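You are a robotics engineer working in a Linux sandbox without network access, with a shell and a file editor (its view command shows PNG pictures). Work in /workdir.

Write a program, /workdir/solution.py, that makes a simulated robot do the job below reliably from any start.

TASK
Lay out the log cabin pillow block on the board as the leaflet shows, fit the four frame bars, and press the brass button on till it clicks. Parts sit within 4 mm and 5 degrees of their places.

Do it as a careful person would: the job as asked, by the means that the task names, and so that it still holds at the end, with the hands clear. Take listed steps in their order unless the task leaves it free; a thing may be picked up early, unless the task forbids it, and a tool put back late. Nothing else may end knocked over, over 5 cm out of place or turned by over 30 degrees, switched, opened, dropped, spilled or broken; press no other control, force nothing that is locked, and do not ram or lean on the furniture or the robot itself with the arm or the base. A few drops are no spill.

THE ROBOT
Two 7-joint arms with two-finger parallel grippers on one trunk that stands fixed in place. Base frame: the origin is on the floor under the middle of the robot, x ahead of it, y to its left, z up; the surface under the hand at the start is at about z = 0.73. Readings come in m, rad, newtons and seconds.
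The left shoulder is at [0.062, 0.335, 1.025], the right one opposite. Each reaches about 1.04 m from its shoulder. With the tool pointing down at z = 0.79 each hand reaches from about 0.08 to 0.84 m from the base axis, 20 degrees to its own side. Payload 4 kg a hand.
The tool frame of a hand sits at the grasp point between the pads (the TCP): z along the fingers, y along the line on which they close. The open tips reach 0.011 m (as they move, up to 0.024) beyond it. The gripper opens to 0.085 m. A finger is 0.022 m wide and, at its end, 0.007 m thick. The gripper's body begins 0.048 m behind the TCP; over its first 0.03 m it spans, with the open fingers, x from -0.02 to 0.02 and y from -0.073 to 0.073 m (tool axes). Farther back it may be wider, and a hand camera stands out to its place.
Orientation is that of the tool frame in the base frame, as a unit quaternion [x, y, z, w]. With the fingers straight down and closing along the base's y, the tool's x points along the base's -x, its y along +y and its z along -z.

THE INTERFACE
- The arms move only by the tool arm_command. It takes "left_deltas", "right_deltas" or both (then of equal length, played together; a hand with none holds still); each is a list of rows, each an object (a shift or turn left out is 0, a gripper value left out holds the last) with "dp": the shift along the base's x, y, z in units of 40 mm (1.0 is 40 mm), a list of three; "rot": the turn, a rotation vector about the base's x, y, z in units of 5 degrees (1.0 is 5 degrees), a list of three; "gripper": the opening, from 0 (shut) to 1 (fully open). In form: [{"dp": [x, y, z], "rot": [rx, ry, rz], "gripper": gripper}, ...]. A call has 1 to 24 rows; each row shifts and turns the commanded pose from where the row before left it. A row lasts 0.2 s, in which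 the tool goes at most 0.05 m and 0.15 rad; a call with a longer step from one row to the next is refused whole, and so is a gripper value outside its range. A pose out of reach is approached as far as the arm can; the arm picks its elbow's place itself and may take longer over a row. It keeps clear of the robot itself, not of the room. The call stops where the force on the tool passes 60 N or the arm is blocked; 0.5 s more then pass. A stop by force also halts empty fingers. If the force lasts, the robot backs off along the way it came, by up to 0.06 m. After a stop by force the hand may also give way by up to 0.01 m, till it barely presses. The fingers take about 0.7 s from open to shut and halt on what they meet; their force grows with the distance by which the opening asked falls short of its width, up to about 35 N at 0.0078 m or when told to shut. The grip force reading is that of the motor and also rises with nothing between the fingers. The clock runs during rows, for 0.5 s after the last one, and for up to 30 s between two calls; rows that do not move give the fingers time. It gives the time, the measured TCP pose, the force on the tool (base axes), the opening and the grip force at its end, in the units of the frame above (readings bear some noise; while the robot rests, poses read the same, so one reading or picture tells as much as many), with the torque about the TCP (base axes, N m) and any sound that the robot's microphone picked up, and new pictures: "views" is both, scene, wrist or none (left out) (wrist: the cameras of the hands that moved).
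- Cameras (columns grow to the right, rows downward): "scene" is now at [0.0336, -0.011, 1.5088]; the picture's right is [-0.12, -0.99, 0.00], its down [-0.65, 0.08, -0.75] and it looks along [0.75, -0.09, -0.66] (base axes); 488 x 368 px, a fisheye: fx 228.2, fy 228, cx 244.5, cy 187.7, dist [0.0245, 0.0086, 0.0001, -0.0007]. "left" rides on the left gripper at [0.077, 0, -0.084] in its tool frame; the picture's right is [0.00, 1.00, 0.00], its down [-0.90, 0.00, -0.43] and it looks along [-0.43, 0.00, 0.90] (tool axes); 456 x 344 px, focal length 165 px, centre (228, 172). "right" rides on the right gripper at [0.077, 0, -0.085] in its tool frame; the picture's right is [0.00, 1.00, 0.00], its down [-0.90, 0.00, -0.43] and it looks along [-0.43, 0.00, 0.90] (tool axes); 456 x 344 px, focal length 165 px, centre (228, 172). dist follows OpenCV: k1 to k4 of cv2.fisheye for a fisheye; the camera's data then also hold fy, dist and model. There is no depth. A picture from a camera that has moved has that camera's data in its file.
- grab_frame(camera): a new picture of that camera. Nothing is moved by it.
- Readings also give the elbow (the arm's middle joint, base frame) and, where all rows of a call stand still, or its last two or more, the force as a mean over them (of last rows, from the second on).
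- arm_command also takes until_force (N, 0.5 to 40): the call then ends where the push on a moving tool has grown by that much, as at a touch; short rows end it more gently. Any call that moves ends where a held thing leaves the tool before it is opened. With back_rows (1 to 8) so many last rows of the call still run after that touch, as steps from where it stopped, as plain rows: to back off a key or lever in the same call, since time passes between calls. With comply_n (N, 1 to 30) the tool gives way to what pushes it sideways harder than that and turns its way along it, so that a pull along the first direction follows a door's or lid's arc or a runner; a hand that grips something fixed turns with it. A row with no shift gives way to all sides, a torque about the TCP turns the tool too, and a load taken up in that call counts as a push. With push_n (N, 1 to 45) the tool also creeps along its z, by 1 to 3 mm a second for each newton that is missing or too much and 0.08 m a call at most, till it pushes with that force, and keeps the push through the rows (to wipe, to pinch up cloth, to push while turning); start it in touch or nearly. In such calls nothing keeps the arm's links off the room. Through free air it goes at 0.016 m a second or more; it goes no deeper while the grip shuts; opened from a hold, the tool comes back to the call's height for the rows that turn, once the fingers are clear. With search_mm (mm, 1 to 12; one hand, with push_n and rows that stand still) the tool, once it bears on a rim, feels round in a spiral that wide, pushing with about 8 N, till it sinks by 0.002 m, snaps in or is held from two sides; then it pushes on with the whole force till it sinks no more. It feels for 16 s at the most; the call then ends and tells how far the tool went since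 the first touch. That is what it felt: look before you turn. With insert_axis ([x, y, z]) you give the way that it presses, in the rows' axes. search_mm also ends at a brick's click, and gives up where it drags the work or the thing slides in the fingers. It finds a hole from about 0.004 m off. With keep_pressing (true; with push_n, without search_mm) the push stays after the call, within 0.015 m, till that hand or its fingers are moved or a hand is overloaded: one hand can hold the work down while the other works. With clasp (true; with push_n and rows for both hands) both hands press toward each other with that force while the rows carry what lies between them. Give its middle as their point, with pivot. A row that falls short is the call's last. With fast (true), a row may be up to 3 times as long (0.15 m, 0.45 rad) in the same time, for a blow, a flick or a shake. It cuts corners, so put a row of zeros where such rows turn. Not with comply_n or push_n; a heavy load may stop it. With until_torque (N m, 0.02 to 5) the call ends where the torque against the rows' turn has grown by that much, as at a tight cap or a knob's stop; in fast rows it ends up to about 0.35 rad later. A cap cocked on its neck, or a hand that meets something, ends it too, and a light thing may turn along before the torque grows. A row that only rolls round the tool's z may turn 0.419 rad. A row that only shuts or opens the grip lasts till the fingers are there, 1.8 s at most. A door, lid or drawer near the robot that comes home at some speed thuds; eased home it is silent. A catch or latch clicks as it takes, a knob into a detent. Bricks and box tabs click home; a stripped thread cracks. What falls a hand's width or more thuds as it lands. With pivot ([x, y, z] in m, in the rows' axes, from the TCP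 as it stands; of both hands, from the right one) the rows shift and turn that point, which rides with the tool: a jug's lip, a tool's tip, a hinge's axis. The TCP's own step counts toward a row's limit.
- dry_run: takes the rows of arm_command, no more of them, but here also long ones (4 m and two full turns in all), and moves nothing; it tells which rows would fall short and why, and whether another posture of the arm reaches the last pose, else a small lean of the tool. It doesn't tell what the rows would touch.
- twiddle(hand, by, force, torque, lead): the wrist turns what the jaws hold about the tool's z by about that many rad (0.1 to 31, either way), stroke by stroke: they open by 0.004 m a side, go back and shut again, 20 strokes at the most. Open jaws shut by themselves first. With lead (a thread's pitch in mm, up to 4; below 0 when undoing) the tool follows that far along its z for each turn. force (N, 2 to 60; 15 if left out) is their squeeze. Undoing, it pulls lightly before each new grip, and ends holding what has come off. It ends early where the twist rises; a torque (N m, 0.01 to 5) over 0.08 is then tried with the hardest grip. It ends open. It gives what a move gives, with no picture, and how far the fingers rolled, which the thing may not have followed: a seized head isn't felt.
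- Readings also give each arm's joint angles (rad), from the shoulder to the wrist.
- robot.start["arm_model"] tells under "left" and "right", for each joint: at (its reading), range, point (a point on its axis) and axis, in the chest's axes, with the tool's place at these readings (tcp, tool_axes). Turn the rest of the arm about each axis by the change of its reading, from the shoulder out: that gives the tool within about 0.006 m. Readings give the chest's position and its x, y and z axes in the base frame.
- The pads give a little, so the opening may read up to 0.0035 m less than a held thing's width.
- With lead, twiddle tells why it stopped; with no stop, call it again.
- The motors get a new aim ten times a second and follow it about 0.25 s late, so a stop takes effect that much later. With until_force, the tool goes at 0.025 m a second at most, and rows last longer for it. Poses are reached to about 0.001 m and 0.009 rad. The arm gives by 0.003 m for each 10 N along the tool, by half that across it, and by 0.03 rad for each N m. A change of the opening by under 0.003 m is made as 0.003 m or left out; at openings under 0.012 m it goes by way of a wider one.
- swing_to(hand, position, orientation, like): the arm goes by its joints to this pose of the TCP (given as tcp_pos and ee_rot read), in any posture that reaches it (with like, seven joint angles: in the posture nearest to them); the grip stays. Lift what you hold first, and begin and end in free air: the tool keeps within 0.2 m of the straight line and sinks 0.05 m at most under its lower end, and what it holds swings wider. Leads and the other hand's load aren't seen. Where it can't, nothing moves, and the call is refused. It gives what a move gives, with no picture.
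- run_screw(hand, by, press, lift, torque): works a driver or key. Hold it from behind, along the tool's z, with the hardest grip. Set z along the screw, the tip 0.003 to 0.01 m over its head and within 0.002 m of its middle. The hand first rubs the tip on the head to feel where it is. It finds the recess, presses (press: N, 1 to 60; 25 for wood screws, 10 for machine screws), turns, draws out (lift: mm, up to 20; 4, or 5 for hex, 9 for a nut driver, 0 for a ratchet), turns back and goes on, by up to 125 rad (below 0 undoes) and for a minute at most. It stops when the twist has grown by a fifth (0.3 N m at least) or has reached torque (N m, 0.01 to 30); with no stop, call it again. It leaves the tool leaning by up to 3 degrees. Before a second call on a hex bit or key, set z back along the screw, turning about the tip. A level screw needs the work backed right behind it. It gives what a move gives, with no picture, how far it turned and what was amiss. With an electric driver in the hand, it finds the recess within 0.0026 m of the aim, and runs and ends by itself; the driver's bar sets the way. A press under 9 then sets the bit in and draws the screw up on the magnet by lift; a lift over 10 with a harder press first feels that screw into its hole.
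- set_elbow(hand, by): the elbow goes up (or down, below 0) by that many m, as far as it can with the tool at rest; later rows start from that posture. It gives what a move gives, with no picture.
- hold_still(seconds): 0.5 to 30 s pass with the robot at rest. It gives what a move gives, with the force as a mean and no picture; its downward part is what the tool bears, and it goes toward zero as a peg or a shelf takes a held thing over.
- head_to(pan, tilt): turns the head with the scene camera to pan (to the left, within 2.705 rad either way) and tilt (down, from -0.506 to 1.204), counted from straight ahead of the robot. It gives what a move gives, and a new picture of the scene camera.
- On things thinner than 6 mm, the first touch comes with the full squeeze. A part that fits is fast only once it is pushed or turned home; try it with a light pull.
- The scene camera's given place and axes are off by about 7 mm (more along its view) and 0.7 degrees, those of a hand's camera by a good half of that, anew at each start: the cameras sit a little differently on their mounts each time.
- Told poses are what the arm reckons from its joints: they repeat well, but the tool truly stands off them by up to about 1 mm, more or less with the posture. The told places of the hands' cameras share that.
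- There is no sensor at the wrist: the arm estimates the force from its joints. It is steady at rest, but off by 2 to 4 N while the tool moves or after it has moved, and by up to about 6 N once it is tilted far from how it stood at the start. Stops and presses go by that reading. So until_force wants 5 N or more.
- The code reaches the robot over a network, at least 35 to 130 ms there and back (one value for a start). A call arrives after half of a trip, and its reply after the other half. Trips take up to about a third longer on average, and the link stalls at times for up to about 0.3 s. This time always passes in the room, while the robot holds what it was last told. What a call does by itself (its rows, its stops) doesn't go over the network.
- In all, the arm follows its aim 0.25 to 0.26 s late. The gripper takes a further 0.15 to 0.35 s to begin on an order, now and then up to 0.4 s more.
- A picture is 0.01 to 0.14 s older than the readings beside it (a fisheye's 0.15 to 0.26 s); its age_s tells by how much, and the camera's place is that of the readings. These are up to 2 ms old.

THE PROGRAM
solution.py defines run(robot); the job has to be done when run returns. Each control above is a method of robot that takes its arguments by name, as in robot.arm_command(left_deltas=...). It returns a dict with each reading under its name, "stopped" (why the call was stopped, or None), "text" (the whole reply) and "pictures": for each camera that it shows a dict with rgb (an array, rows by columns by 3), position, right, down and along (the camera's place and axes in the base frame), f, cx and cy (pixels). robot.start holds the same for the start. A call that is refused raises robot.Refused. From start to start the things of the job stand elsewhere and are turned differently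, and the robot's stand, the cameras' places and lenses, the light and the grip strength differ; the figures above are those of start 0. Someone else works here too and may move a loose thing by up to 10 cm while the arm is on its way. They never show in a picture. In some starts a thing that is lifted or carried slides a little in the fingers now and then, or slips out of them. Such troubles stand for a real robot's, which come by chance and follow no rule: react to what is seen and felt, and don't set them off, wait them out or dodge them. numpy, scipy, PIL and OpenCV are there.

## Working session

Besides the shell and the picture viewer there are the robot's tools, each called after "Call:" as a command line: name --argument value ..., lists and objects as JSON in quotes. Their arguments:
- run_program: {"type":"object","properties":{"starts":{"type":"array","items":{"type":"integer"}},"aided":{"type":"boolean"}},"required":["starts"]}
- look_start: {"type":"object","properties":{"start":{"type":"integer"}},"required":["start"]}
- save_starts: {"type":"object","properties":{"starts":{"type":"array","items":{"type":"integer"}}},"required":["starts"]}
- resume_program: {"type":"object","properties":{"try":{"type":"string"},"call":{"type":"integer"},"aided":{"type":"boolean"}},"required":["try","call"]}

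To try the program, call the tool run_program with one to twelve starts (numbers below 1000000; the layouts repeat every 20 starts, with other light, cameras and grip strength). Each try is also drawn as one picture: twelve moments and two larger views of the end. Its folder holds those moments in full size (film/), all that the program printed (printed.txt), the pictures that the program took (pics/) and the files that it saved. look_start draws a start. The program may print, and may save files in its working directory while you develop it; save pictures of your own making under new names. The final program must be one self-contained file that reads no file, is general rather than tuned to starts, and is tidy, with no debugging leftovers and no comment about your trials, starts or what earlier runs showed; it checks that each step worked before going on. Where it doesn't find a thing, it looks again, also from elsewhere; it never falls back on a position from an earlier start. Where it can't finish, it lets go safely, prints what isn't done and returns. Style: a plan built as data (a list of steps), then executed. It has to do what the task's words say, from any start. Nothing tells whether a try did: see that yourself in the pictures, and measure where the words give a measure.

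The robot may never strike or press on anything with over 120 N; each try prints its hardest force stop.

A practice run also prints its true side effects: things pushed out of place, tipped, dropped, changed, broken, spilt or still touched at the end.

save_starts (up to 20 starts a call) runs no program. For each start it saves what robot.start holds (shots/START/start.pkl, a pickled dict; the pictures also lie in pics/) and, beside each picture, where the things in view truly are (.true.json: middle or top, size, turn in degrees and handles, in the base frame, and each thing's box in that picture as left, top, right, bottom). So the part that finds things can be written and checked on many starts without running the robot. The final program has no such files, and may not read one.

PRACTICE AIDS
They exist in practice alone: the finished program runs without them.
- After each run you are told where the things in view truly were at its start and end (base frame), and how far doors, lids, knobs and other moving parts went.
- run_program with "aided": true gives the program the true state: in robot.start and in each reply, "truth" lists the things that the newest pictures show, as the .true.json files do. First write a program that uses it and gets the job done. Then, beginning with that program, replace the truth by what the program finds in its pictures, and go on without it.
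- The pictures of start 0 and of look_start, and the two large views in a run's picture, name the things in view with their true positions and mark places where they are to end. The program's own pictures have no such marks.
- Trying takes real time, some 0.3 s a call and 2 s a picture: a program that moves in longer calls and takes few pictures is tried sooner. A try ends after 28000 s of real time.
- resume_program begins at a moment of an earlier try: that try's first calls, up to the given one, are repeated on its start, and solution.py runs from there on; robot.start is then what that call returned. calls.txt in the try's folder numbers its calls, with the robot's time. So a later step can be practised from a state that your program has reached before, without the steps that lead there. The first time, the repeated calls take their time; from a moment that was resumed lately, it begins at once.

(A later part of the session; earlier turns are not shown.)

View /workdir/dev/t.png

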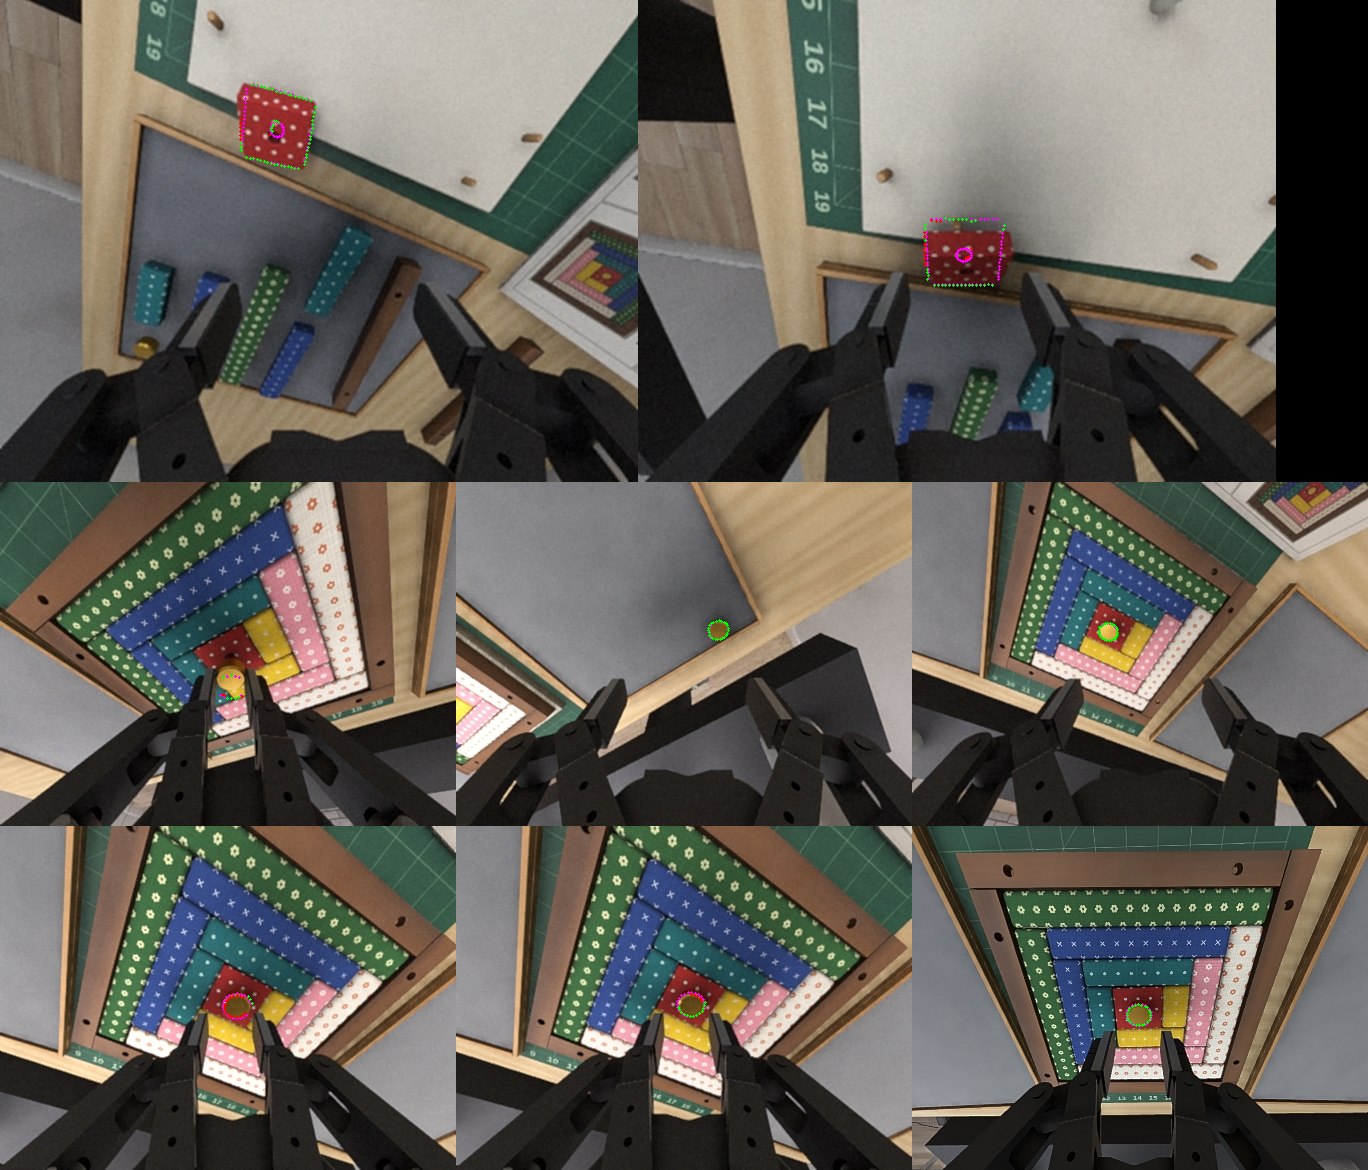

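```bash
cd /workdir; ls; wc -l src/*; cat src/00_head.py src/10_kit.py src/20_geom.py src/30_hand.py
```

```text
dev
pics
runs
shots
solution.py
src
start0
   21 src/00_head.py
   65 src/10_kit.py
   67 src/20_geom.py
  167 src/30_hand.py
  133 src/40_shot.py
   93 src/50_board.py
  159 src/60_parts.py
   75 src/70_grips.py
  494 src/80_job.py
 1274 total
"""Lays out the log cabin pillow block, fits its four frame bars and presses the brass button on.

The job is the list PLAN, one step for each part in the leaflet's order. Each hand camera is first
calibrated against the board. Every part is then found and measured in pictures, watched while it
is carried, and checked where it was put before the next step begins.

Poses are 4 x 4 matrices in the base frame; lengths are in m and angles in degrees. A part's frame
lies in its middle, with x along its length and z up. The board's frame lies in the middle of its
top, with x away from the robot.
"""
from dataclasses import dataclass
from itertools import product

import cv2
import numpy as np
from scipy.ndimage import gaussian_filter1d, map_coordinates, rank_filter
from scipy.optimize import least_squares
from scipy.spatial.transform import Rotation

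MM = 0.001

# ---------------------------------------------------------------------------- the kit and the plan

TABLE_Z = 0.73
BOARD_SIDE, BOARD_THICK = 256 * MM, 12 * MM
TRAY_FLOOR = 7 * MM
POST_HEIGHT, DOWEL_HEIGHT = 23.5 * MM, 15 * MM
BLOCK_HEIGHT = 16 * MM


@dataclass(frozen=True)
class Part:
    name: str
    kind: str
    colour: str
    size: tuple
    rounding: float = 0.0
    holes: tuple = ()           # (x, radius) of each hole through it


@dataclass(frozen=True)
class Step:
    action: str
    part: Part
    x: float                    # the part's place in the board's frame
    y: float
    turn: float


def strip(name, length):
    return Part(f"{name} strip", "strip", name.split()[1], (length * MM, 26 * MM, BLOCK_HEIGHT), 2.5 * MM)


BOARD = Part("board", "board", "white", (BOARD_SIDE, BOARD_SIDE, BOARD_THICK))
PATCH = Part("middle patch", "patch", "red", (48 * MM, 48 * MM, BLOCK_HEIGHT), 2.5 * MM, ((0.0, 4.75 * MM),))
BAR = Part("frame bar", "bar", "brown", (225 * MM, 20 * MM, 18 * MM), 0.0,
           ((-80 * MM, 3.65 * MM), (80 * MM, 3.65 * MM)))
BUTTON = Part("brass button", "button", "brass", (24 * MM, 24 * MM, 12 * MM), 1.5 * MM)

PLAN = [Step(action, part, x * MM, y * MM, turn) for action, part, x, y, turn in [
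    ("thread", PATCH, 0, 0, 0),
    ("lay", strip("short yellow", 48), 0, -37, 0),
    ("lay", strip("long yellow", 74), -37, -13, 90),
    ("lay", strip("short teal", 74), -13, 37, 0),
    ("lay", strip("long teal", 100), 37, 0, 90),
    ("lay", strip("short pink", 100), 0, -63, 0),
    ("lay", strip("long pink", 126), -63, -13, 90),
    ("lay", strip("short blue", 126), -13, 63, 0),
    ("lay", strip("long blue", 152), 63, 0, 90),
    ("lay", strip("short white", 152), 0, -89, 0),
    ("lay", strip("long white", 178), -89, -13, 90),
    ("lay", strip("short green", 178), -13, 89, 0),
    ("lay", strip("long green", 204), 89, 0, 90),
    ("fit", BAR, 113, 10, 90),
    ("fit", BAR, 10, -113, 0),
    ("fit", BAR, -113, -10, 90),
    ("fit", BAR, -10, 113, 0),
    ("press", BUTTON, 0, 0, 0),
]]
DOWELS = [(step.x + x * (step.turn == 0), step.y + x * (step.turn == 90), 0.0)
          for step in PLAN if step.part is BAR for x, _ in BAR.holes]


class Trouble(Exception):
    """A move or a check went wrong; the step may be tried again."""


# ---------------------------------------------------------------------------- poses

def shift(x=0.0, y=0.0, z=0.0):
    pose = np.eye(4)
    pose[:3, 3] = x, y, z
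    return pose


def turn(x=0.0, y=0.0, z=0.0):
    """The turn by this rotation vector, in degrees."""
    pose = np.eye(4)
    pose[:3, :3] = cv2.Rodrigues(np.radians([x, y, z], dtype=float))[0]
    return pose


def nudge(pose, by):
    """The pose after a shift (mm) and a turn (degrees) in its own axes."""
    return pose @ shift(*np.multiply(by[:3], MM)) @ turn(*by[3:6])


def inverse(pose):
    return np.linalg.inv(pose)


def carry(pose, points):
    """Points given in the pose's frame, in the frame that the pose is given in."""
    return np.asarray(points, float) @ pose[:3, :3].T + pose[:3, 3]


def turn_between(start, end):
    return Rotation.from_matrix(end[:3, :3] @ start[:3, :3].T).as_rotvec(degrees=True)


def blend(start, end, share):
    pose = turn(*share * turn_between(start, end)) @ start
    pose[:3, 3] = start[:3, 3] + share * (end[:3, 3] - start[:3, 3])
    return pose


def heading(pose):
    return np.degrees(np.arctan2(pose[1, 0], pose[0, 0]))


def wrapped(angle, period=360.0):
    return (angle + period / 2) % period - period / 2


def flat(x, y, z, yaw=0.0):
    return shift(x, y, z) @ turn(z=yaw)


def raised(pose, by):
    return shift(z=by) @ pose


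def distance(a, b):
    return float(np.linalg.norm(a[:3, 3] - b[:3, 3]))


def tool_at(x, y, z, yaw, lean=0.0):
    """The tool pointing down, its camera on the side that `yaw` names (0: away from the robot).

    `lean` tips it about the line on which the fingers close; above 0 the wrist goes to the camera's side.
    """
    return flat(x, y, z, yaw) @ turn(x=180) @ turn(y=-lean)


# ---------------------------------------------------------------------------- the arms

FULL_OPENING = 0.085
FINGER_HALF_WIDTH, FINGER_THICK = 11 * MM, 7 * MM
WRIST_BEHIND_TCP = 0.31
WRIST_RANGE = (0.262, 0.722)    # from the shoulder; nearer than this, the elbow swings far out
MOST_ROWS = 24


def tip_reach(opening):
    """How far the finger tips reach beyond the TCP; they move on an arc."""
    return np.sqrt(0.0575 ** 2 - (opening / 2 - 0.0055) ** 2) - 0.0334


def lowest_tip(tool, opening):
    """The height of the lowest corner of the finger tips."""
    side = opening / 2 + FINGER_THICK
    corners = list(product((-FINGER_HALF_WIDTH, FINGER_HALF_WIDTH), (-side, side), [tip_reach(opening)]))
    return carry(tool, corners)[:, 2].min()


def tips_at(tool, z, opening):
    """The tool moved up or down until its finger tips are at this height."""
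    return raised(tool, z - lowest_tip(tool, opening))


def blend_tool(start, end, share):
    """A tool pose between two others. The wrist never turns through its stop, which lies at a heading of 180."""
    swing = heading(end) - heading(start)
    level_end = turn(z=-swing) @ end
    level_end[:3, 3] = end[:3, 3]
    pose = blend(start, level_end, share)
    pose[:3, :3] = turn(z=share * swing)[:3, :3] @ pose[:3, :3]
    return pose


def way_through(poses, step):
    """Evenly spaced tool poses along these, eased in and out."""
    def rows_for(start, end):
        return max(distance(start, end) / step, np.linalg.norm(turn_between(start, end)) / 6.5, 1e-6)

    marks = np.cumsum([0.0] + [rows_for(*leg) for leg in zip(poses, poses[1:])])
    count = int(np.ceil(marks[-1]))
    speeds = np.ones(count) if count < 3 else np.r_[0.5, np.ones(count - 1), 0.5]
    legs = np.interp(np.cumsum(speeds) / speeds.sum() * marks[-1], marks, range(len(poses))).clip(0, len(poses) - 1 - 1e-9)
    return [blend_tool(poses[int(leg)], poses[int(leg) + 1], leg % 1) for leg in legs]


def camera_pose(picture):
    pose = shift(*picture["position"])
    axes = np.column_stack([picture["right"], picture["down"], picture["along"]])
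    pose[:3, :3] = Rotation.from_matrix(axes).as_matrix()
    return pose


class Hand:
    """One arm with its gripper and its camera."""

    def __init__(self, robot, side):
        self.robot, self.side = robot, side
        self.outward = 1 if side == "left" else -1
        self.reply = robot.start
        model = robot.start["arm_model"][side]
        self.shoulder = np.add(model["point"][1], robot.start["chest position"])
        self.aim = shift(*self.read("tcp_pos"))         # the commanded pose
        self.aim[:3, :3] = Rotation.from_matrix(np.transpose(model["tool_axes"])).as_matrix()
        self.told_mount = inverse(self.aim) @ camera_pose(robot.start["pictures"][side])
        self.mount = self.told_mount
        self.board = None           # the board's pose as this arm reckons it
        self.white = None           # the board's colour as this camera sees it
        self.shot = None            # the latest picture
        self.heard = []

    def read(self, name):
        return self.reply[f"{self.side}_{name}"]

    @property
    def pose(self):
        pose = shift(*self.read("tcp_pos"))
        pose[:3, :3] = Rotation.from_quat(self.read("ee_rot")).as_matrix()
        return pose

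    @property
    def opening(self):
        return self.read("grip_width")

    def wrist_distance(self, tool):
        return float(np.linalg.norm(carry(tool, [0, 0, -WRIST_BEHIND_TCP]) - self.shoulder))

    def reaches(self, tool):
        return WRIST_RANGE[0] <= self.wrist_distance(tool) <= WRIST_RANGE[1]

    def within_reach(self, tool):
        """The pose slid toward or away from the shoulder as little as the arm needs."""
        for _ in range(100):
            if self.reaches(tool):
                break
            away = carry(tool, [0, 0, -WRIST_BEHIND_TCP])[:2] - self.shoulder[:2]
            sign = 1 if self.wrist_distance(tool) < WRIST_RANGE[0] else -1
            tool = shift(*sign * 5 * MM * away / np.linalg.norm(away)) @ tool
        return tool

    def move(self, *goals, step=0.04, look=False, **options):
        """Goes through the goals, each a pose, a list of poses to pass, or an opening of the fingers.

        Returns whether the move ran to its end; with `look`, self.shot is a picture taken there.
        """
        rows = []
        for goal in goals:
            if np.isscalar(goal):
                rows.append({"gripper": float(np.clip(goal / FULL_OPENING, 0, 1))})
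                continue
            for pose in way_through([self.aim, *(goal if isinstance(goal, list) else [goal])], step):
                rows.append({"dp": ((pose[:3, 3] - self.aim[:3, 3]) / 0.04).tolist(),
                             "rot": (turn_between(self.aim, pose) / 5).tolist()})
                self.aim = pose
        if look:
            rows.append({})
        while rows:
            batch, rows = rows[:MOST_ROWS], rows[MOST_ROWS:]
            self.command(batch, views="wrist" if look and not rows else "none", **options)
            if self.reply["stopped"]:
                return False
        if look:
            self.shot = Shot(self)
        return True

    def command(self, rows, **options):
        self.reply = self.robot.arm_command(**{f"{self.side}_deltas": rows}, **options)
        if "heard" in self.reply:
            self.heard.append(str(self.reply["heard"]))
        if self.reply["stopped"]:
            self.follow(MM)

    def follow(self, slack):
        """Takes the measured pose for the commanded one as far as they differ, as they do after a touch."""
        if np.linalg.norm(turn_between(self.aim, self.pose)) > 1.5:
            self.aim = self.pose
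        gap = (self.pose - self.aim)[:3, 3]
        self.aim = shift(*gap * (np.abs(gap) > slack)) @ self.aim

    def go(self, *goals, **options):
        """A move through free air."""
        if not self.move(*goals, **options):
            raise Trouble(f"the {self.side} arm stopped: {self.reply['stopped']}")
        self.follow(2.5 * MM)

    def settle(self, goal):
        """Takes out most of what the joints' friction has left between the tool and the goal."""
        for _ in range(3):
            if np.linalg.norm((self.pose - goal)[:2, 3]) < 0.45 * MM and abs(turn_between(self.pose, goal)[2]) < 0.25:
                return
            self.aim = blend(self.aim, self.pose, 0.6)
            self.go(goal)

    def unwind(self):
        """Turns the last joint toward the middle of its range, so that all later turns are free."""
        axis = self.robot.start["arm_model"][self.side]["axis"][6]
        quarter = -np.sign(axis[2]) * np.clip(np.degrees(self.read("joint angles")[6]), -90, 90)
        self.command([{"rot": [0, 0, quarter / 5 / 14]}] * 14)
        self.aim = self.pose

    def raise_elbow(self):
        """Stands the elbow above the line from shoulder to wrist, clear of the wall."""
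        self.reply = self.robot.set_elbow(hand=self.side, by=0.2)
```

```bash
cd /workdir; cat src/40_shot.py src/50_board.py
```

```text
# ---------------------------------------------------------------------------- pictures

class Shot:
    """A picture of a hand camera, with the tool's pose and opening at that moment."""

    def __init__(self, hand):
        picture = hand.reply.get("pictures", {}).get(hand.side) \
            or hand.robot.grab_frame(camera=hand.side)["pictures"][hand.side]
        self.hand = hand
        self.rgb = picture["rgb"].astype(np.float32)
        self.focal = picture["f"]
        self.centre = np.array([picture["cx"], picture["cy"]]) - 0.5
        self.tool = camera_pose(picture) @ inverse(hand.told_mount)
        self.tool[:3, 3] = hand.read("tcp_pos")
        self.opening = hand.opening
        self.clear = self.clear_of_gripper()
        self.likenesses = {}

    @property
    def camera(self):
        return self.tool @ self.hand.mount

    def project(self, points, camera=None):
        seen = carry(inverse(self.camera if camera is None else camera), points)
        return self.centre + self.focal * seen[..., :2] / np.maximum(seen[..., 2:], 5 * MM)

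    def clear_of_gripper(self):
        """1 where the picture shows the room, 0 where the gripper may hide it."""
        gap, tip = self.opening / 2, tip_reach(self.opening)
        boxes = [((-0.03, 0.03), (-0.04, 0.04), (-0.09, -0.058))]
        for side in (-1, 1):
            boxes.append(((-0.012, 0.012), (side * (gap - 0.5 * MM), side * (gap + 0.010)), (tip - 0.04, tip + MM)))
            boxes.append(((-0.015, 0.015), (side * (gap - 0.5 * MM), side * (gap + 0.026)), (tip - 0.06, tip - 0.036)))
            boxes.append(((-0.02, 0.02), (side * (gap / 2 + 0.004), side * 0.075), (-0.085, tip - 0.05)))
        clear = np.ones(self.rgb.shape[:2], np.uint8)
        for box in boxes:
            corners = self.project(carry(self.tool, list(product(*box))))
            cv2.fillConvexPoly(clear, cv2.convexHull(corners.round().astype(np.int32)), 0)
        return cv2.erode(clear, np.ones((3, 3)), borderValue=0)

    def blank(self, part, pose):
        """Leaves out of all later measuring what this part hides."""
        half = np.array(part.size) / 2 + 2 * MM
        corners = self.project(carry(pose, list(product(*zip(-half, half)))))
        cv2.fillConvexPoly(self.clear, cv2.convexHull(corners.round().astype(np.int32)), 0)

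    def sample(self, image, pixels):
        return map_coordinates(image, [pixels[..., 1], pixels[..., 0]], order=1, mode="constant")


def plan_grid(middle, half_x, half_y, cell):
    """Points of a level grid round `middle`, rows along the base's x and columns along its y."""
    xs, ys = np.arange(-half_x, half_x, cell), np.arange(-half_y, half_y, cell)
    return np.stack(np.meshgrid(xs, ys, [0.0], indexing="ij"), -1)[:, :, 0] + middle


def plan_view(image, pixels):
    return cv2.remap(image, *np.moveaxis(pixels.astype(np.float32), -1, 0), cv2.INTER_LINEAR)


def head_pixels(picture, points):
    seen = carry(inverse(camera_pose(picture)), points)
    off_axis = np.maximum(np.linalg.norm(seen[..., :2], axis=-1), 1e-9)
    angle = np.arctan2(off_axis, seen[..., 2])
    if picture.get("model") == "fisheye":
        radius = angle * (1 + sum(k * angle ** (2 * n + 2) for n, k in enumerate(picture["dist"])))
    else:
        radius = np.tan(np.minimum(angle, 1.5))
    focal = [picture["f"], picture.get("fy", picture["f"])]
    return np.array([picture["cx"], picture["cy"]]) - 0.5 + focal * seen[..., :2] * (radius / off_axis)[..., None]


def box_means(image, yaw, cell, boxes):
    """For every cell of a plan view, the image's mean over each box (x, y, length, width) set there at this yaw."""
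    side = int(np.hypot(*image.shape)) + 2
    spin = cv2.getRotationMatrix2D(((image.shape[1] - 1) / 2, (image.shape[0] - 1) / 2), -yaw, 1)
    spin[:, 2] += (side - np.array(image.shape[::-1])) / 2
    spun = cv2.warpAffine(image, spin, (side, side))
    means = []
    for x, y, length, width in boxes:
        mean = cv2.blur(spun, (int(width / cell) | 1, int(length / cell) | 1))
        back = spin + [[0, 0, y / cell], [0, 0, x / cell]]
        means.append(cv2.warpAffine(mean, back, image.shape[::-1], flags=cv2.INTER_LINEAR | cv2.WARP_INVERSE_MAP))
    return np.array(means)


def peak_along(scores, offsets):
    """For each row of scores, the offset of its highest point and the score there."""
    rows = np.arange(len(scores))
    best = scores[:, 1:-1].argmax(1) + 1
    before, top, after = (scores[rows, best + k] for k in (-1, 0, 1))
    between = np.clip(0.5 * (after - before) / np.maximum(2 * top - before - after, 1e-9), -1, 1)
    return offsets[best] + between * (offsets[1] - offsets[0]), top


@dataclass
class Edges:
    """Points of a model, and where the edges that belong to them were found in one picture."""
    shot: Shot
    points: np.ndarray
    pixels: np.ndarray
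    normals: np.ndarray
    weights: np.ndarray         # 0 where no edge was found
    group: np.ndarray           # the side or the hole that each point belongs to

    def misses(self, pose, camera=None):
        """How far, in pixels, each model point lies outside the edge found for it."""
        return ((self.shot.project(carry(pose, self.points), camera) - self.pixels) * self.normals).sum(1)

    def agree(self, pose):
        return (self.weights > 0) & (np.abs(self.misses(pose)) < 1.2)


def refine(edges_at, pose, spread, reaches):
    """Moves a model onto the edges that edges_at(pose, reach) finds, in ever narrower searches.

    `spread` tells how far it may well be off along and about its own axes. Returns the pose and the last edges.
    """
    values, spread = np.zeros(7), np.array([*spread, 0.3])      # the last value: pixels by which edges seem drawn in

    def misses(values):
        return np.concatenate([e.misses(nudge(pose, values)) - values[6] for e in edges])

    for reach in reaches:
        edges = edges_at(nudge(pose, values), reach)
        slopes = np.column_stack([misses(values + 0.01 * unit) - misses(values) for unit in np.eye(7)]) / 0.01
        for _ in range(6):
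            miss = misses(values)
            weights = np.concatenate([e.weights for e in edges]) / (1 + (3 * miss / reach) ** 2)
            values = values - np.linalg.solve(slopes.T * weights @ slopes + np.diag(0.25 / spread ** 2),
                                              slopes.T * weights @ miss + 0.25 * values / spread ** 2)
    return nudge(pose, values), edges

# ---------------------------------------------------------------------------- finding the board

def board_in_head_picture(picture):
    """The board's rough pose, or None: an evenly bright square with darker ground on its sides."""
    cell, half, rim = 4 * MM, BOARD_SIDE / 2, 12 * MM
    grid = plan_grid([0.55, 0.0, TABLE_Z + BOARD_THICK], 0.48, 0.6, cell)
    paleness = plan_view(picture["rgb"].min(2).astype(np.float32), head_pixels(picture, grid))
    roughness = np.abs(paleness - cv2.GaussianBlur(paleness, (0, 0), 3))
    best = (0.25, None)
    for yaw in range(-45, 45, 2):
        bands = [box for at in (half - rim, half + rim) for sign in (-1, 1)
                 for box in ((sign * at, 0, rim, 1.7 * half), (0, sign * at, 1.7 * half, rim))]
        means = box_means(paleness, yaw, cell, bands)
        rough = box_means(roughness, yaw, cell, [(0, 0, 1.5 * half, 1.5 * half)])[0]
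        steps = (means[:4] - means[4:]) / (means[:4].mean(0) + 20)
        score = (steps.mean(0) + steps.min(0)) / 2 - 2 * rough / (means[:4].mean(0) + 20)
        if score.max() > best[0]:
            best = (score.max(), flat(*grid.reshape(-1, 3)[score.argmax()], yaw))
    return best[1]


def board_edges(shot, board, reach, hidden=()):
    """Looks for the step from the pale board to its ground, up to `reach` pixels from where it is expected."""
    along = np.linspace(-0.47, 0.47, 48) * BOARD_SIDE
    side = np.column_stack([np.full_like(along, BOARD_SIDE / 2), along, 0 * along])
    points = np.vstack([carry(turn(z=90 * k), side) for k in range(4)])
    ahead = np.vstack([carry(turn(z=90 * k), side + [0, MM, 0]) for k in range(4)])
    pixels = shot.project(carry(board, points))
    tangents = shot.project(carry(board, ahead)) - pixels
    normals = tangents[:, ::-1] * [-1, 1] / np.maximum(np.linalg.norm(tangents, axis=1), 1e-9)[:, None]
    offsets = np.arange(-reach - 3, reach + 3.1, 0.25)
    lines = pixels[:, None] + offsets[:, None] * normals[:, None]
    paleness = shot.sample(shot.rgb.min(2), lines)
    steps = -4 * gaussian_filter1d(paleness, 3, axis=1, order=1)
    offset, strength = peak_along(steps[:, 12:-12], offsets[12:-12])
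    pixels = pixels + offset[:, None] * normals
    inside = shot.sample(shot.rgb.min(2), pixels - 2.5 * normals)
    group = np.repeat(range(4), len(along))
    seen = (shot.sample(shot.clear.astype(np.float32), lines).min(1) > 0.9) & ~np.isin(group, hidden)
    found = (inside > 0.55 * np.percentile(inside[seen], 80) if seen.any() else seen) & (inside > 70) \
        & (strength > 0.06 * inside)
    return Edges(shot, points[seen], pixels[seen], normals[seen], found[seen], group[seen])


def fit_board(shots, board, laid=(), reaches=(6, 3, 1.5), lift=0.01):
    """The board's pose refined in these pictures, or None where too little agrees.

    `laid` lists the parts on it, each with its pose in the board's frame; they serve as landmarks.
    """
    framed = [round(np.arctan2(place[1, 3], place[0, 3]) / (np.pi / 2)) % 4 for part, place in laid if part is BAR]

    def edges_at(pose, reach):
        edges = [board_edges(shot, pose, reach, framed) for shot in shots]
        for shot, (part, place) in product(shots, laid):
            edges.append(part_edges(shot, part, pose @ place, reach))
            edges[-1].points = carry(place, edges[-1].points)
            edges[-1].weights *= 0.15 if part is BAR else 0.05
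        return edges

    board, edges = refine(edges_at, board, (30, 30, lift, 0.01, 0.01, 20), reaches)
    agree = np.concatenate([e.agree(board) for e in edges])
    normals = np.concatenate([e.normals for e in edges])[agree]
    shots[-1].stats = (agree.mean().round(2), np.linalg.eigvalsh(normals.T @ normals)[0].round())
    return board if np.linalg.eigvalsh(normals.T @ normals)[0] > 12 and agree.mean() > 0.42 else None


def calibrate(hand, shots, board):
    """Fits the camera's mount and the board's place to pictures from several sides. Returns the board's pose."""
    for reach in (12, 6, 3, 2):
        edges = [board_edges(shot, board, reach) for shot in shots]

        def unpack(values):
            return nudge(hand.mount, values[:6]), nudge(board, [*values[6:8], 0, 0, 0, values[8]])

        def misses(values):
            mount, pose = unpack(values)
            return np.concatenate([e.misses(pose, e.shot.tool @ mount)[e.weights] + values[9] for e in edges]
                                  + [0.02 * values[:9], values[9:]])

        hand.mount, board = unpack(least_squares(misses, np.zeros(10), loss="cauchy", f_scale=reach / 6).x)
    if sum(np.bincount(e.group[e.agree(board)], minlength=4) for e in edges).min() < 40:
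        raise Trouble(f"the {hand.side} camera's pictures of the board don't agree")
    spots = plan_grid([0, 0, 0], 0.09, 0.09, 0.01).reshape(-1, 3)
    colours = []
    for shot in shots:
        shot.clear = shot.clear_of_gripper()
        pixels = shot.project(carry(board, spots))
        pixels = pixels[shot.sample(shot.clear, pixels) > 0]
        colours.append(np.column_stack([shot.sample(shot.rgb[..., k], pixels) for k in range(3)]))
    hand.white = np.median(np.vstack(colours), axis=0)
    return board
```

```bash
cd /workdir; cat src/60_parts.py src/70_grips.py
```

```text
# ---------------------------------------------------------------------------- finding the parts

# With the board taken as white: hue and how far it may stray, range of saturation, range of brightness.
COLOURS = {
    "red": (0, 14, (0.42, 2), (0.2, 3)),
    "yellow": (51, 10, (0.47, 2), (0.45, 3)),
    "teal": (188, 15, (0.36, 2), (0.18, 3)),
    "pink": (335, 22, (0.11, 0.5), (0.45, 3)),
    "blue": (226, 14, (0.38, 2), (0.18, 3)),
    "white": (0, 360, (-1, 0.15), (0.68, 3)),
    "green": (122, 28, (0.17, 2), (0.15, 0.95)),
    "brown": (18, 11, (0.17, 0.75), (0.1, 1.1)),
    "brass": (44, 13, (0.47, 2), (0.15, 3)),
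}


def likeness(shot, colour):
    """How well each pixel fits this colour, from 0 to 1."""
    def within(values, low, high, softness):
        return np.clip(0.5 + np.minimum(values - low, high - values) / softness, 0, 1)

    if colour not in shot.likenesses:
        balanced = cv2.GaussianBlur(shot.rgb, (0, 0), 0.7) / shot.hand.white
        hue, saturation, brightness = cv2.split(cv2.cvtColor(balanced, cv2.COLOR_RGB2HSV))
        middle, stray, saturations, brightnesses = COLOURS[colour]
        shot.likenesses[colour] = within(wrapped(hue - middle), -stray, stray, 6) \
            * within(saturation, *saturations, 0.08) * within(brightness, *brightnesses, 0.1)
    return shot.likenesses[colour]


def rim_of(part):
    """Points round the part and its holes, seen from above: (points, outward directions, group numbers)."""
    half = np.array(part.size[:2]) / 2 - part.rounding
    angles = np.radians(np.arange(0, 360, 15))
    circle = np.column_stack([np.cos(angles), np.sin(angles), 0 * angles])
    rims = []
    if part.kind == "button":
        rims += [(arc * half[0], arc) for arc in np.split(np.roll(circle, 3, axis=0), 4)]
    else:
        for axis, sign in ((0, 1), (1, 1), (0, -1), (1, -1)):
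            span = half[1 - axis] - 1.5 * MM
            points = np.zeros((max(9, int(span / (1.25 * MM))), 3))
            points[:, axis], points[:, 1 - axis] = sign * half[axis], np.linspace(-span, span, len(points))
            rims.append((points, np.tile(sign * np.eye(3)[axis], (len(points), 1))))
    rims += [(circle * radius + [x, 0, 0], -circle) for x, radius in part.holes]
    groups = np.repeat(range(len(rims)), [len(points) for points, _ in rims])
    return np.vstack([points for points, _ in rims]), np.vstack([out for _, out in rims]), groups


def part_edges(shot, part, pose, reach):
    """Looks for the edges of the part's top, up to `reach` pixels from where this pose puts them.

    An edge is the first step away from the colour that the top has beside it. It counts for less
    where the face below it shows, since that face may be as bright as the top.
    """
    def pixels_of(points):
        return shot.project(carry(pose, points))

    def colours_at(pixels):
        colours = np.stack([shot.sample(shot.rgb[..., k], pixels) for k in range(3)], -1)
        return colours - 0.6 * colours.mean(-1, keepdims=True)

    def without_dots(values, rank):
        return np.concatenate([rank_filter(values[group == side], rank, 7, mode="mirror", axes=0)
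                               for side in np.unique(group)])

    rim, outward, group = rim_of(part)
    rounding = np.where(group < 4, part.rounding, 0)[:, None]
    top = rim + [0, 0, part.size[2] / 2]
    along = np.cross([0, 0, 1], outward)
    grazing = np.cross(along, carry(inverse(pose), shot.camera[:3, 3]) - top)
    grazing = np.where(grazing[:, 2:] > 0, grazing, outward + [0, 0, 0.3])
    points = top + rounding * (grazing / np.linalg.norm(grazing, axis=1)[:, None] - [0, 0, 1])
    pixels = pixels_of(points)
    tangents = pixels_of(points + MM * along) - pixels
    normals = tangents[:, ::-1] * [-1, 1] / np.maximum(np.linalg.norm(tangents, axis=1), 1e-9)[:, None]
    face = ((pixels_of(points - [0, 0, 1] * (part.size[2] - 2 * rounding)) - pixels) * normals).sum(1).clip(0) * (group < 4)

    offsets = np.arange(-reach - 3, reach + 3.1, 0.25)
    lines = pixels[:, None] + offsets[:, None] * normals[:, None]
    inside = without_dots(colours_at(pixels_of(top - outward * (6.5 * MM - rounding))[:, None]), 3)
    unlike = 1 - shot.sample(likeness(shot, part.colour), lines)
    apart = without_dots(np.linalg.norm(colours_at(lines) - inside, axis=-1) + 25 * (reach - 1.5) * unlike, 1)
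    slope = 4 * gaussian_filter1d(apart, 2, axis=1, order=1)[:, 12:-12]
    apart -= np.minimum.accumulate(apart, axis=1)
    first = np.clip(1.4 - 2 * apart[:, 4:-20] / np.maximum(apart[:, 20:-4], 1), 0, 1)
    offset, strength = peak_along(slope * first, offsets[12:-12])
    seen = shot.sample(shot.clear.astype(np.float32), lines[:, 8:-8]).min(1) > 0.9
    weight = (strength > 2) * np.minimum(1, 8 / np.bincount(group, seen).clip(1)[group]) / (1 + face.clip(0, 3) ** 2)
    pixels = pixels + offset[:, None] * normals
    return Edges(shot, points[seen], pixels[seen], normals[seen], weight[seen], group[seen])


# How far a part may well be from where it is expected, along and about its own axes (mm, degrees).
LYING = (30, 30, 0.05, 0.02, 0.02, 30)
LOOSE = (30, 30, 20, 1, 8, 30)
IN_HAND = (10, 0.3, 2, 0.05, 3, 0.3)


def fit_part(shots, part, pose, spread=LYING, reaches=(7, 4, 2, 1.5)):
    """The part's pose refined in these pictures, or None where they don't bear it out."""
    pose, edges = refine(lambda pose, reach: [part_edges(shot, part, pose, reach) for shot in shots], pose, spread, reaches)
    seen = sum(np.bincount(e.group, minlength=6) for e in edges)[:4]
    agreed = sum(np.bincount(e.group[e.agree(pose)], minlength=6) for e in edges)[:4]
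    shares = agreed[seen >= 4] / seen[seen >= 4]
    fill = max(filling(shot, part, pose) for shot in shots)
    shots[-1].stats = (shares.round(1), round(fill, 2)); shots[-1].fitted = pose
    return pose if len(shares) >= 2 and shares.mean() > 0.6 and fill > 0.55 else None


def likeness_from_above(shot, colour, grid):
    """The likeness to this colour at the points of a 2 mm grid, and which of them are in sight."""
    pixels = shot.project(grid)
    like = plan_view(likeness(shot, colour), pixels)
    if colour == "white":       # its small orange flowers tell the cloth from the bare board
        red, _, blue = cv2.split(plan_view(shot.rgb / shot.hand.white, pixels))
        spots = cv2.morphologyEx((red - blue) / np.maximum(red, 0.3), cv2.MORPH_TOPHAT, np.ones((5, 5)))
        spots -= np.maximum(*(cv2.morphologyEx(spots, cv2.MORPH_OPEN, np.ones(line)) for line in ((1, 7), (7, 1))))
        like = cv2.morphologyEx(like, cv2.MORPH_CLOSE, np.ones((5, 5))) * np.clip(cv2.blur(spots, (7, 7)) / 0.008 - 0.75, 0, 1)
    return like, plan_view(shot.clear.astype(np.float32), pixels)


def filling(shot, part, pose):
    """The share of the part's top that shows the part's colour; 0 where it is mostly out of sight."""
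    top = plan_grid([0, 0, part.size[2] / 2], *(0.8 * np.array(part.size[:2]) / 2), 2 * MM)
    like, clear = likeness_from_above(shot, part.colour, carry(pose, top))
    return float((like * clear).sum() / clear.sum()) if clear.mean() > 0.3 else 0.0


def covers(part, pose, points, margin=0.0):
    """Which of these points lie over or under the part."""
    return (np.abs(carry(inverse(pose), points)[..., :2]) < np.array(part.size[:2]) / 2 + margin).all(-1)


def sightings(shot, part, middle, half, ruled_out=lambda points: np.False_):
    """Likely places of the part, lying flat with its middle as high as `middle`: (score, pose), best first."""
    cell, margin = 2 * MM, 9 * MM
    grid = plan_grid(middle, half, half, cell)
    like, clear = likeness_from_above(shot, part.colour, grid)
    clear = clear * ~ruled_out(grid)
    like = like * clear + 0.3 * (1 - clear)
    length, width = part.size[:2]
    end = min(14 * MM, length / 3)
    boxes = [(x * (length - end - 6 * MM) / 2, 0, end if x else 0.8 * length, 0.7 * width) for x in (-1, 0, 1)] \
        + [(x * (length / 2 + margin), 0, 6 * MM, width) for x in (-1, 1)] \
        + [(0, y * (width / 2 + margin), length, 6 * MM) for y in (-1, 1)]
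    yaws = np.arange(0, spins_of(part)[1], max(3, int(0.4 / length)))
    scores = []
    for yaw in yaws:
        means = box_means(like, yaw, cell, boxes)
        scores.append((means[1] + means[:3].min(0)) / 2 - 0.5 * means[3:5].max(0) - 0.5 * means[5:].mean(0))
    best, yaw = np.max(scores, 0), yaws[np.argmax(scores, 0)]
    found = []
    while len(found) < 4 and best.max() > 0.35:
        at = np.unravel_index(best.argmax(), best.shape)
        found.append((float(best[at]), flat(*grid[at], yaw[at])))
        best[covers(part, found[-1][1], grid, 12 * MM)] = 0
    return found

# ---------------------------------------------------------------------------- choosing a grip

GRIP_DEPTH = {"strip": 8 * MM, "bar": 8 * MM, "patch": 10 * MM, "button": 8 * MM}
FINGER_ROOM = 5 * MM            # between each open finger and the part
WRIST_YAW = 140                 # either way from 0
CARRY_HEIGHT = 34 * MM          # of a part's underside over the board


@dataclass
class Grip:
    hand: Hand
    tool: np.ndarray            # the tool's pose when the fingers close
    held: np.ndarray            # the part's pose in the tool's frame
    spin: float                 # the turn that makes no difference to the part, added to its place's


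def place_of(step, board, spin=0.0):
    return board @ flat(step.x, step.y, step.part.size[2] / 2, step.turn + spin)


def spins_of(part):
    return range(0, 360, {"patch": 90, "button": 30}.get(part.kind, 180))


def choose_grip(hands, step, pose, drawback=lambda hand, tool: 0.0):
    """The most upright and central grip across the part with which one hand reaches both it and its place, or None."""
    part = step.part
    length, width, height = part.size
    offsets = [0.0] if part.kind in ("patch", "button") else np.array([0, -0.1, 0.1, -0.2, 0.2, -0.3, 0.3]) * length
    best = (np.inf, None)
    for lean, offset in product((0, -8, 8, -16, 16, -24, 24, -32, 32), offsets):
        in_part = tips_at(tool_at(offset, 0, 0, 0, lean), height / 2 - GRIP_DEPTH[part.kind], width)
        effort = abs(lean) + 40 * abs(offset) / length
        for hand, flip in product(hands, spins_of(part)):
            if effort >= best[0]:
                continue
            for roll in (0, -7, 7, -14, 14, -20, 20):
                tool = pose @ turn(z=flip) @ shift(z=height / 4) @ turn(x=roll) @ shift(z=-height / 4) @ in_part
                if abs(heading(tool)) < WRIST_YAW and hand.reaches(tool) and hand.reaches(raised(tool, 0.05)):
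                    break
            else:
                continue
            cost = effort + 3 * abs(roll) + drawback(hand, tool) + abs(heading(tool) + 90 * hand.outward) / 60 \
                + 200 * max(0.0, hand.outward * (hand.board[1, 3] - pose[1, 3]) - BOARD_SIDE / 2)
            for spin in spins_of(part):
                goal = raised(place_of(step, hand.board, spin) @ in_part, 8 * MM)
                total = cost + abs(heading(goal) - heading(tool)) / 90
                if total < best[0] and abs(heading(goal)) < WRIST_YAW \
                        and hand.reaches(goal) and hand.reaches(raised(goal, CARRY_HEIGHT)):
                    best = (total, Grip(hand, tool, inverse(in_part), spin))
    return best[1]


def crowding_in(shot, part, pose):
    """A rating of tool poses: the share of the room for the open fingers that other parts take up in this picture."""
    colours = [colour for colour in COLOURS if colour != "white" or not covers(BOARD, shot.hand.board, pose[:3, 3], 0.02)]
    taken = np.max([likeness(shot, colour) for colour in colours], axis=0)
    finger = plan_grid([0, part.size[1] / 2 + FINGER_ROOM + FINGER_THICK / 2, 0], 15 * MM, 4 * MM, 2 * MM).reshape(-1, 3)

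    def crowding(tool):
        tips = carry(inverse(pose), carry(tool, [0, 0, tip_reach(part.size[1])]))
        room = np.vstack([finger, finger * [1, -1, 1]]) + [0, 0, part.size[2] / 2]
        return shot.sample(taken, shot.project(carry(pose @ flat(*tips[:2], 0, heading(inverse(pose) @ tool)), room))).mean()

    return crowding


def view_of(part, grip):
    """A pose from which the camera sees both ends of the part, a little from the side that faces the board's middle."""
    hand, pose = grip.hand, grip.tool @ grip.held
    tool = tool_at(*pose[:3, 3], heading(grip.tool))
    ahead = 60 * MM if part is BUTTON else max(0.0, part.size[0] / 2 - 25 * MM)
    aside = np.copysign(40 * MM, carry(inverse(tool), hand.board[:3, 3])[1])
    return hand.within_reach(tips_at(tool @ shift(ahead - hand.mount[0, 3], aside), pose[2, 3] + 0.085, 0.0))
```

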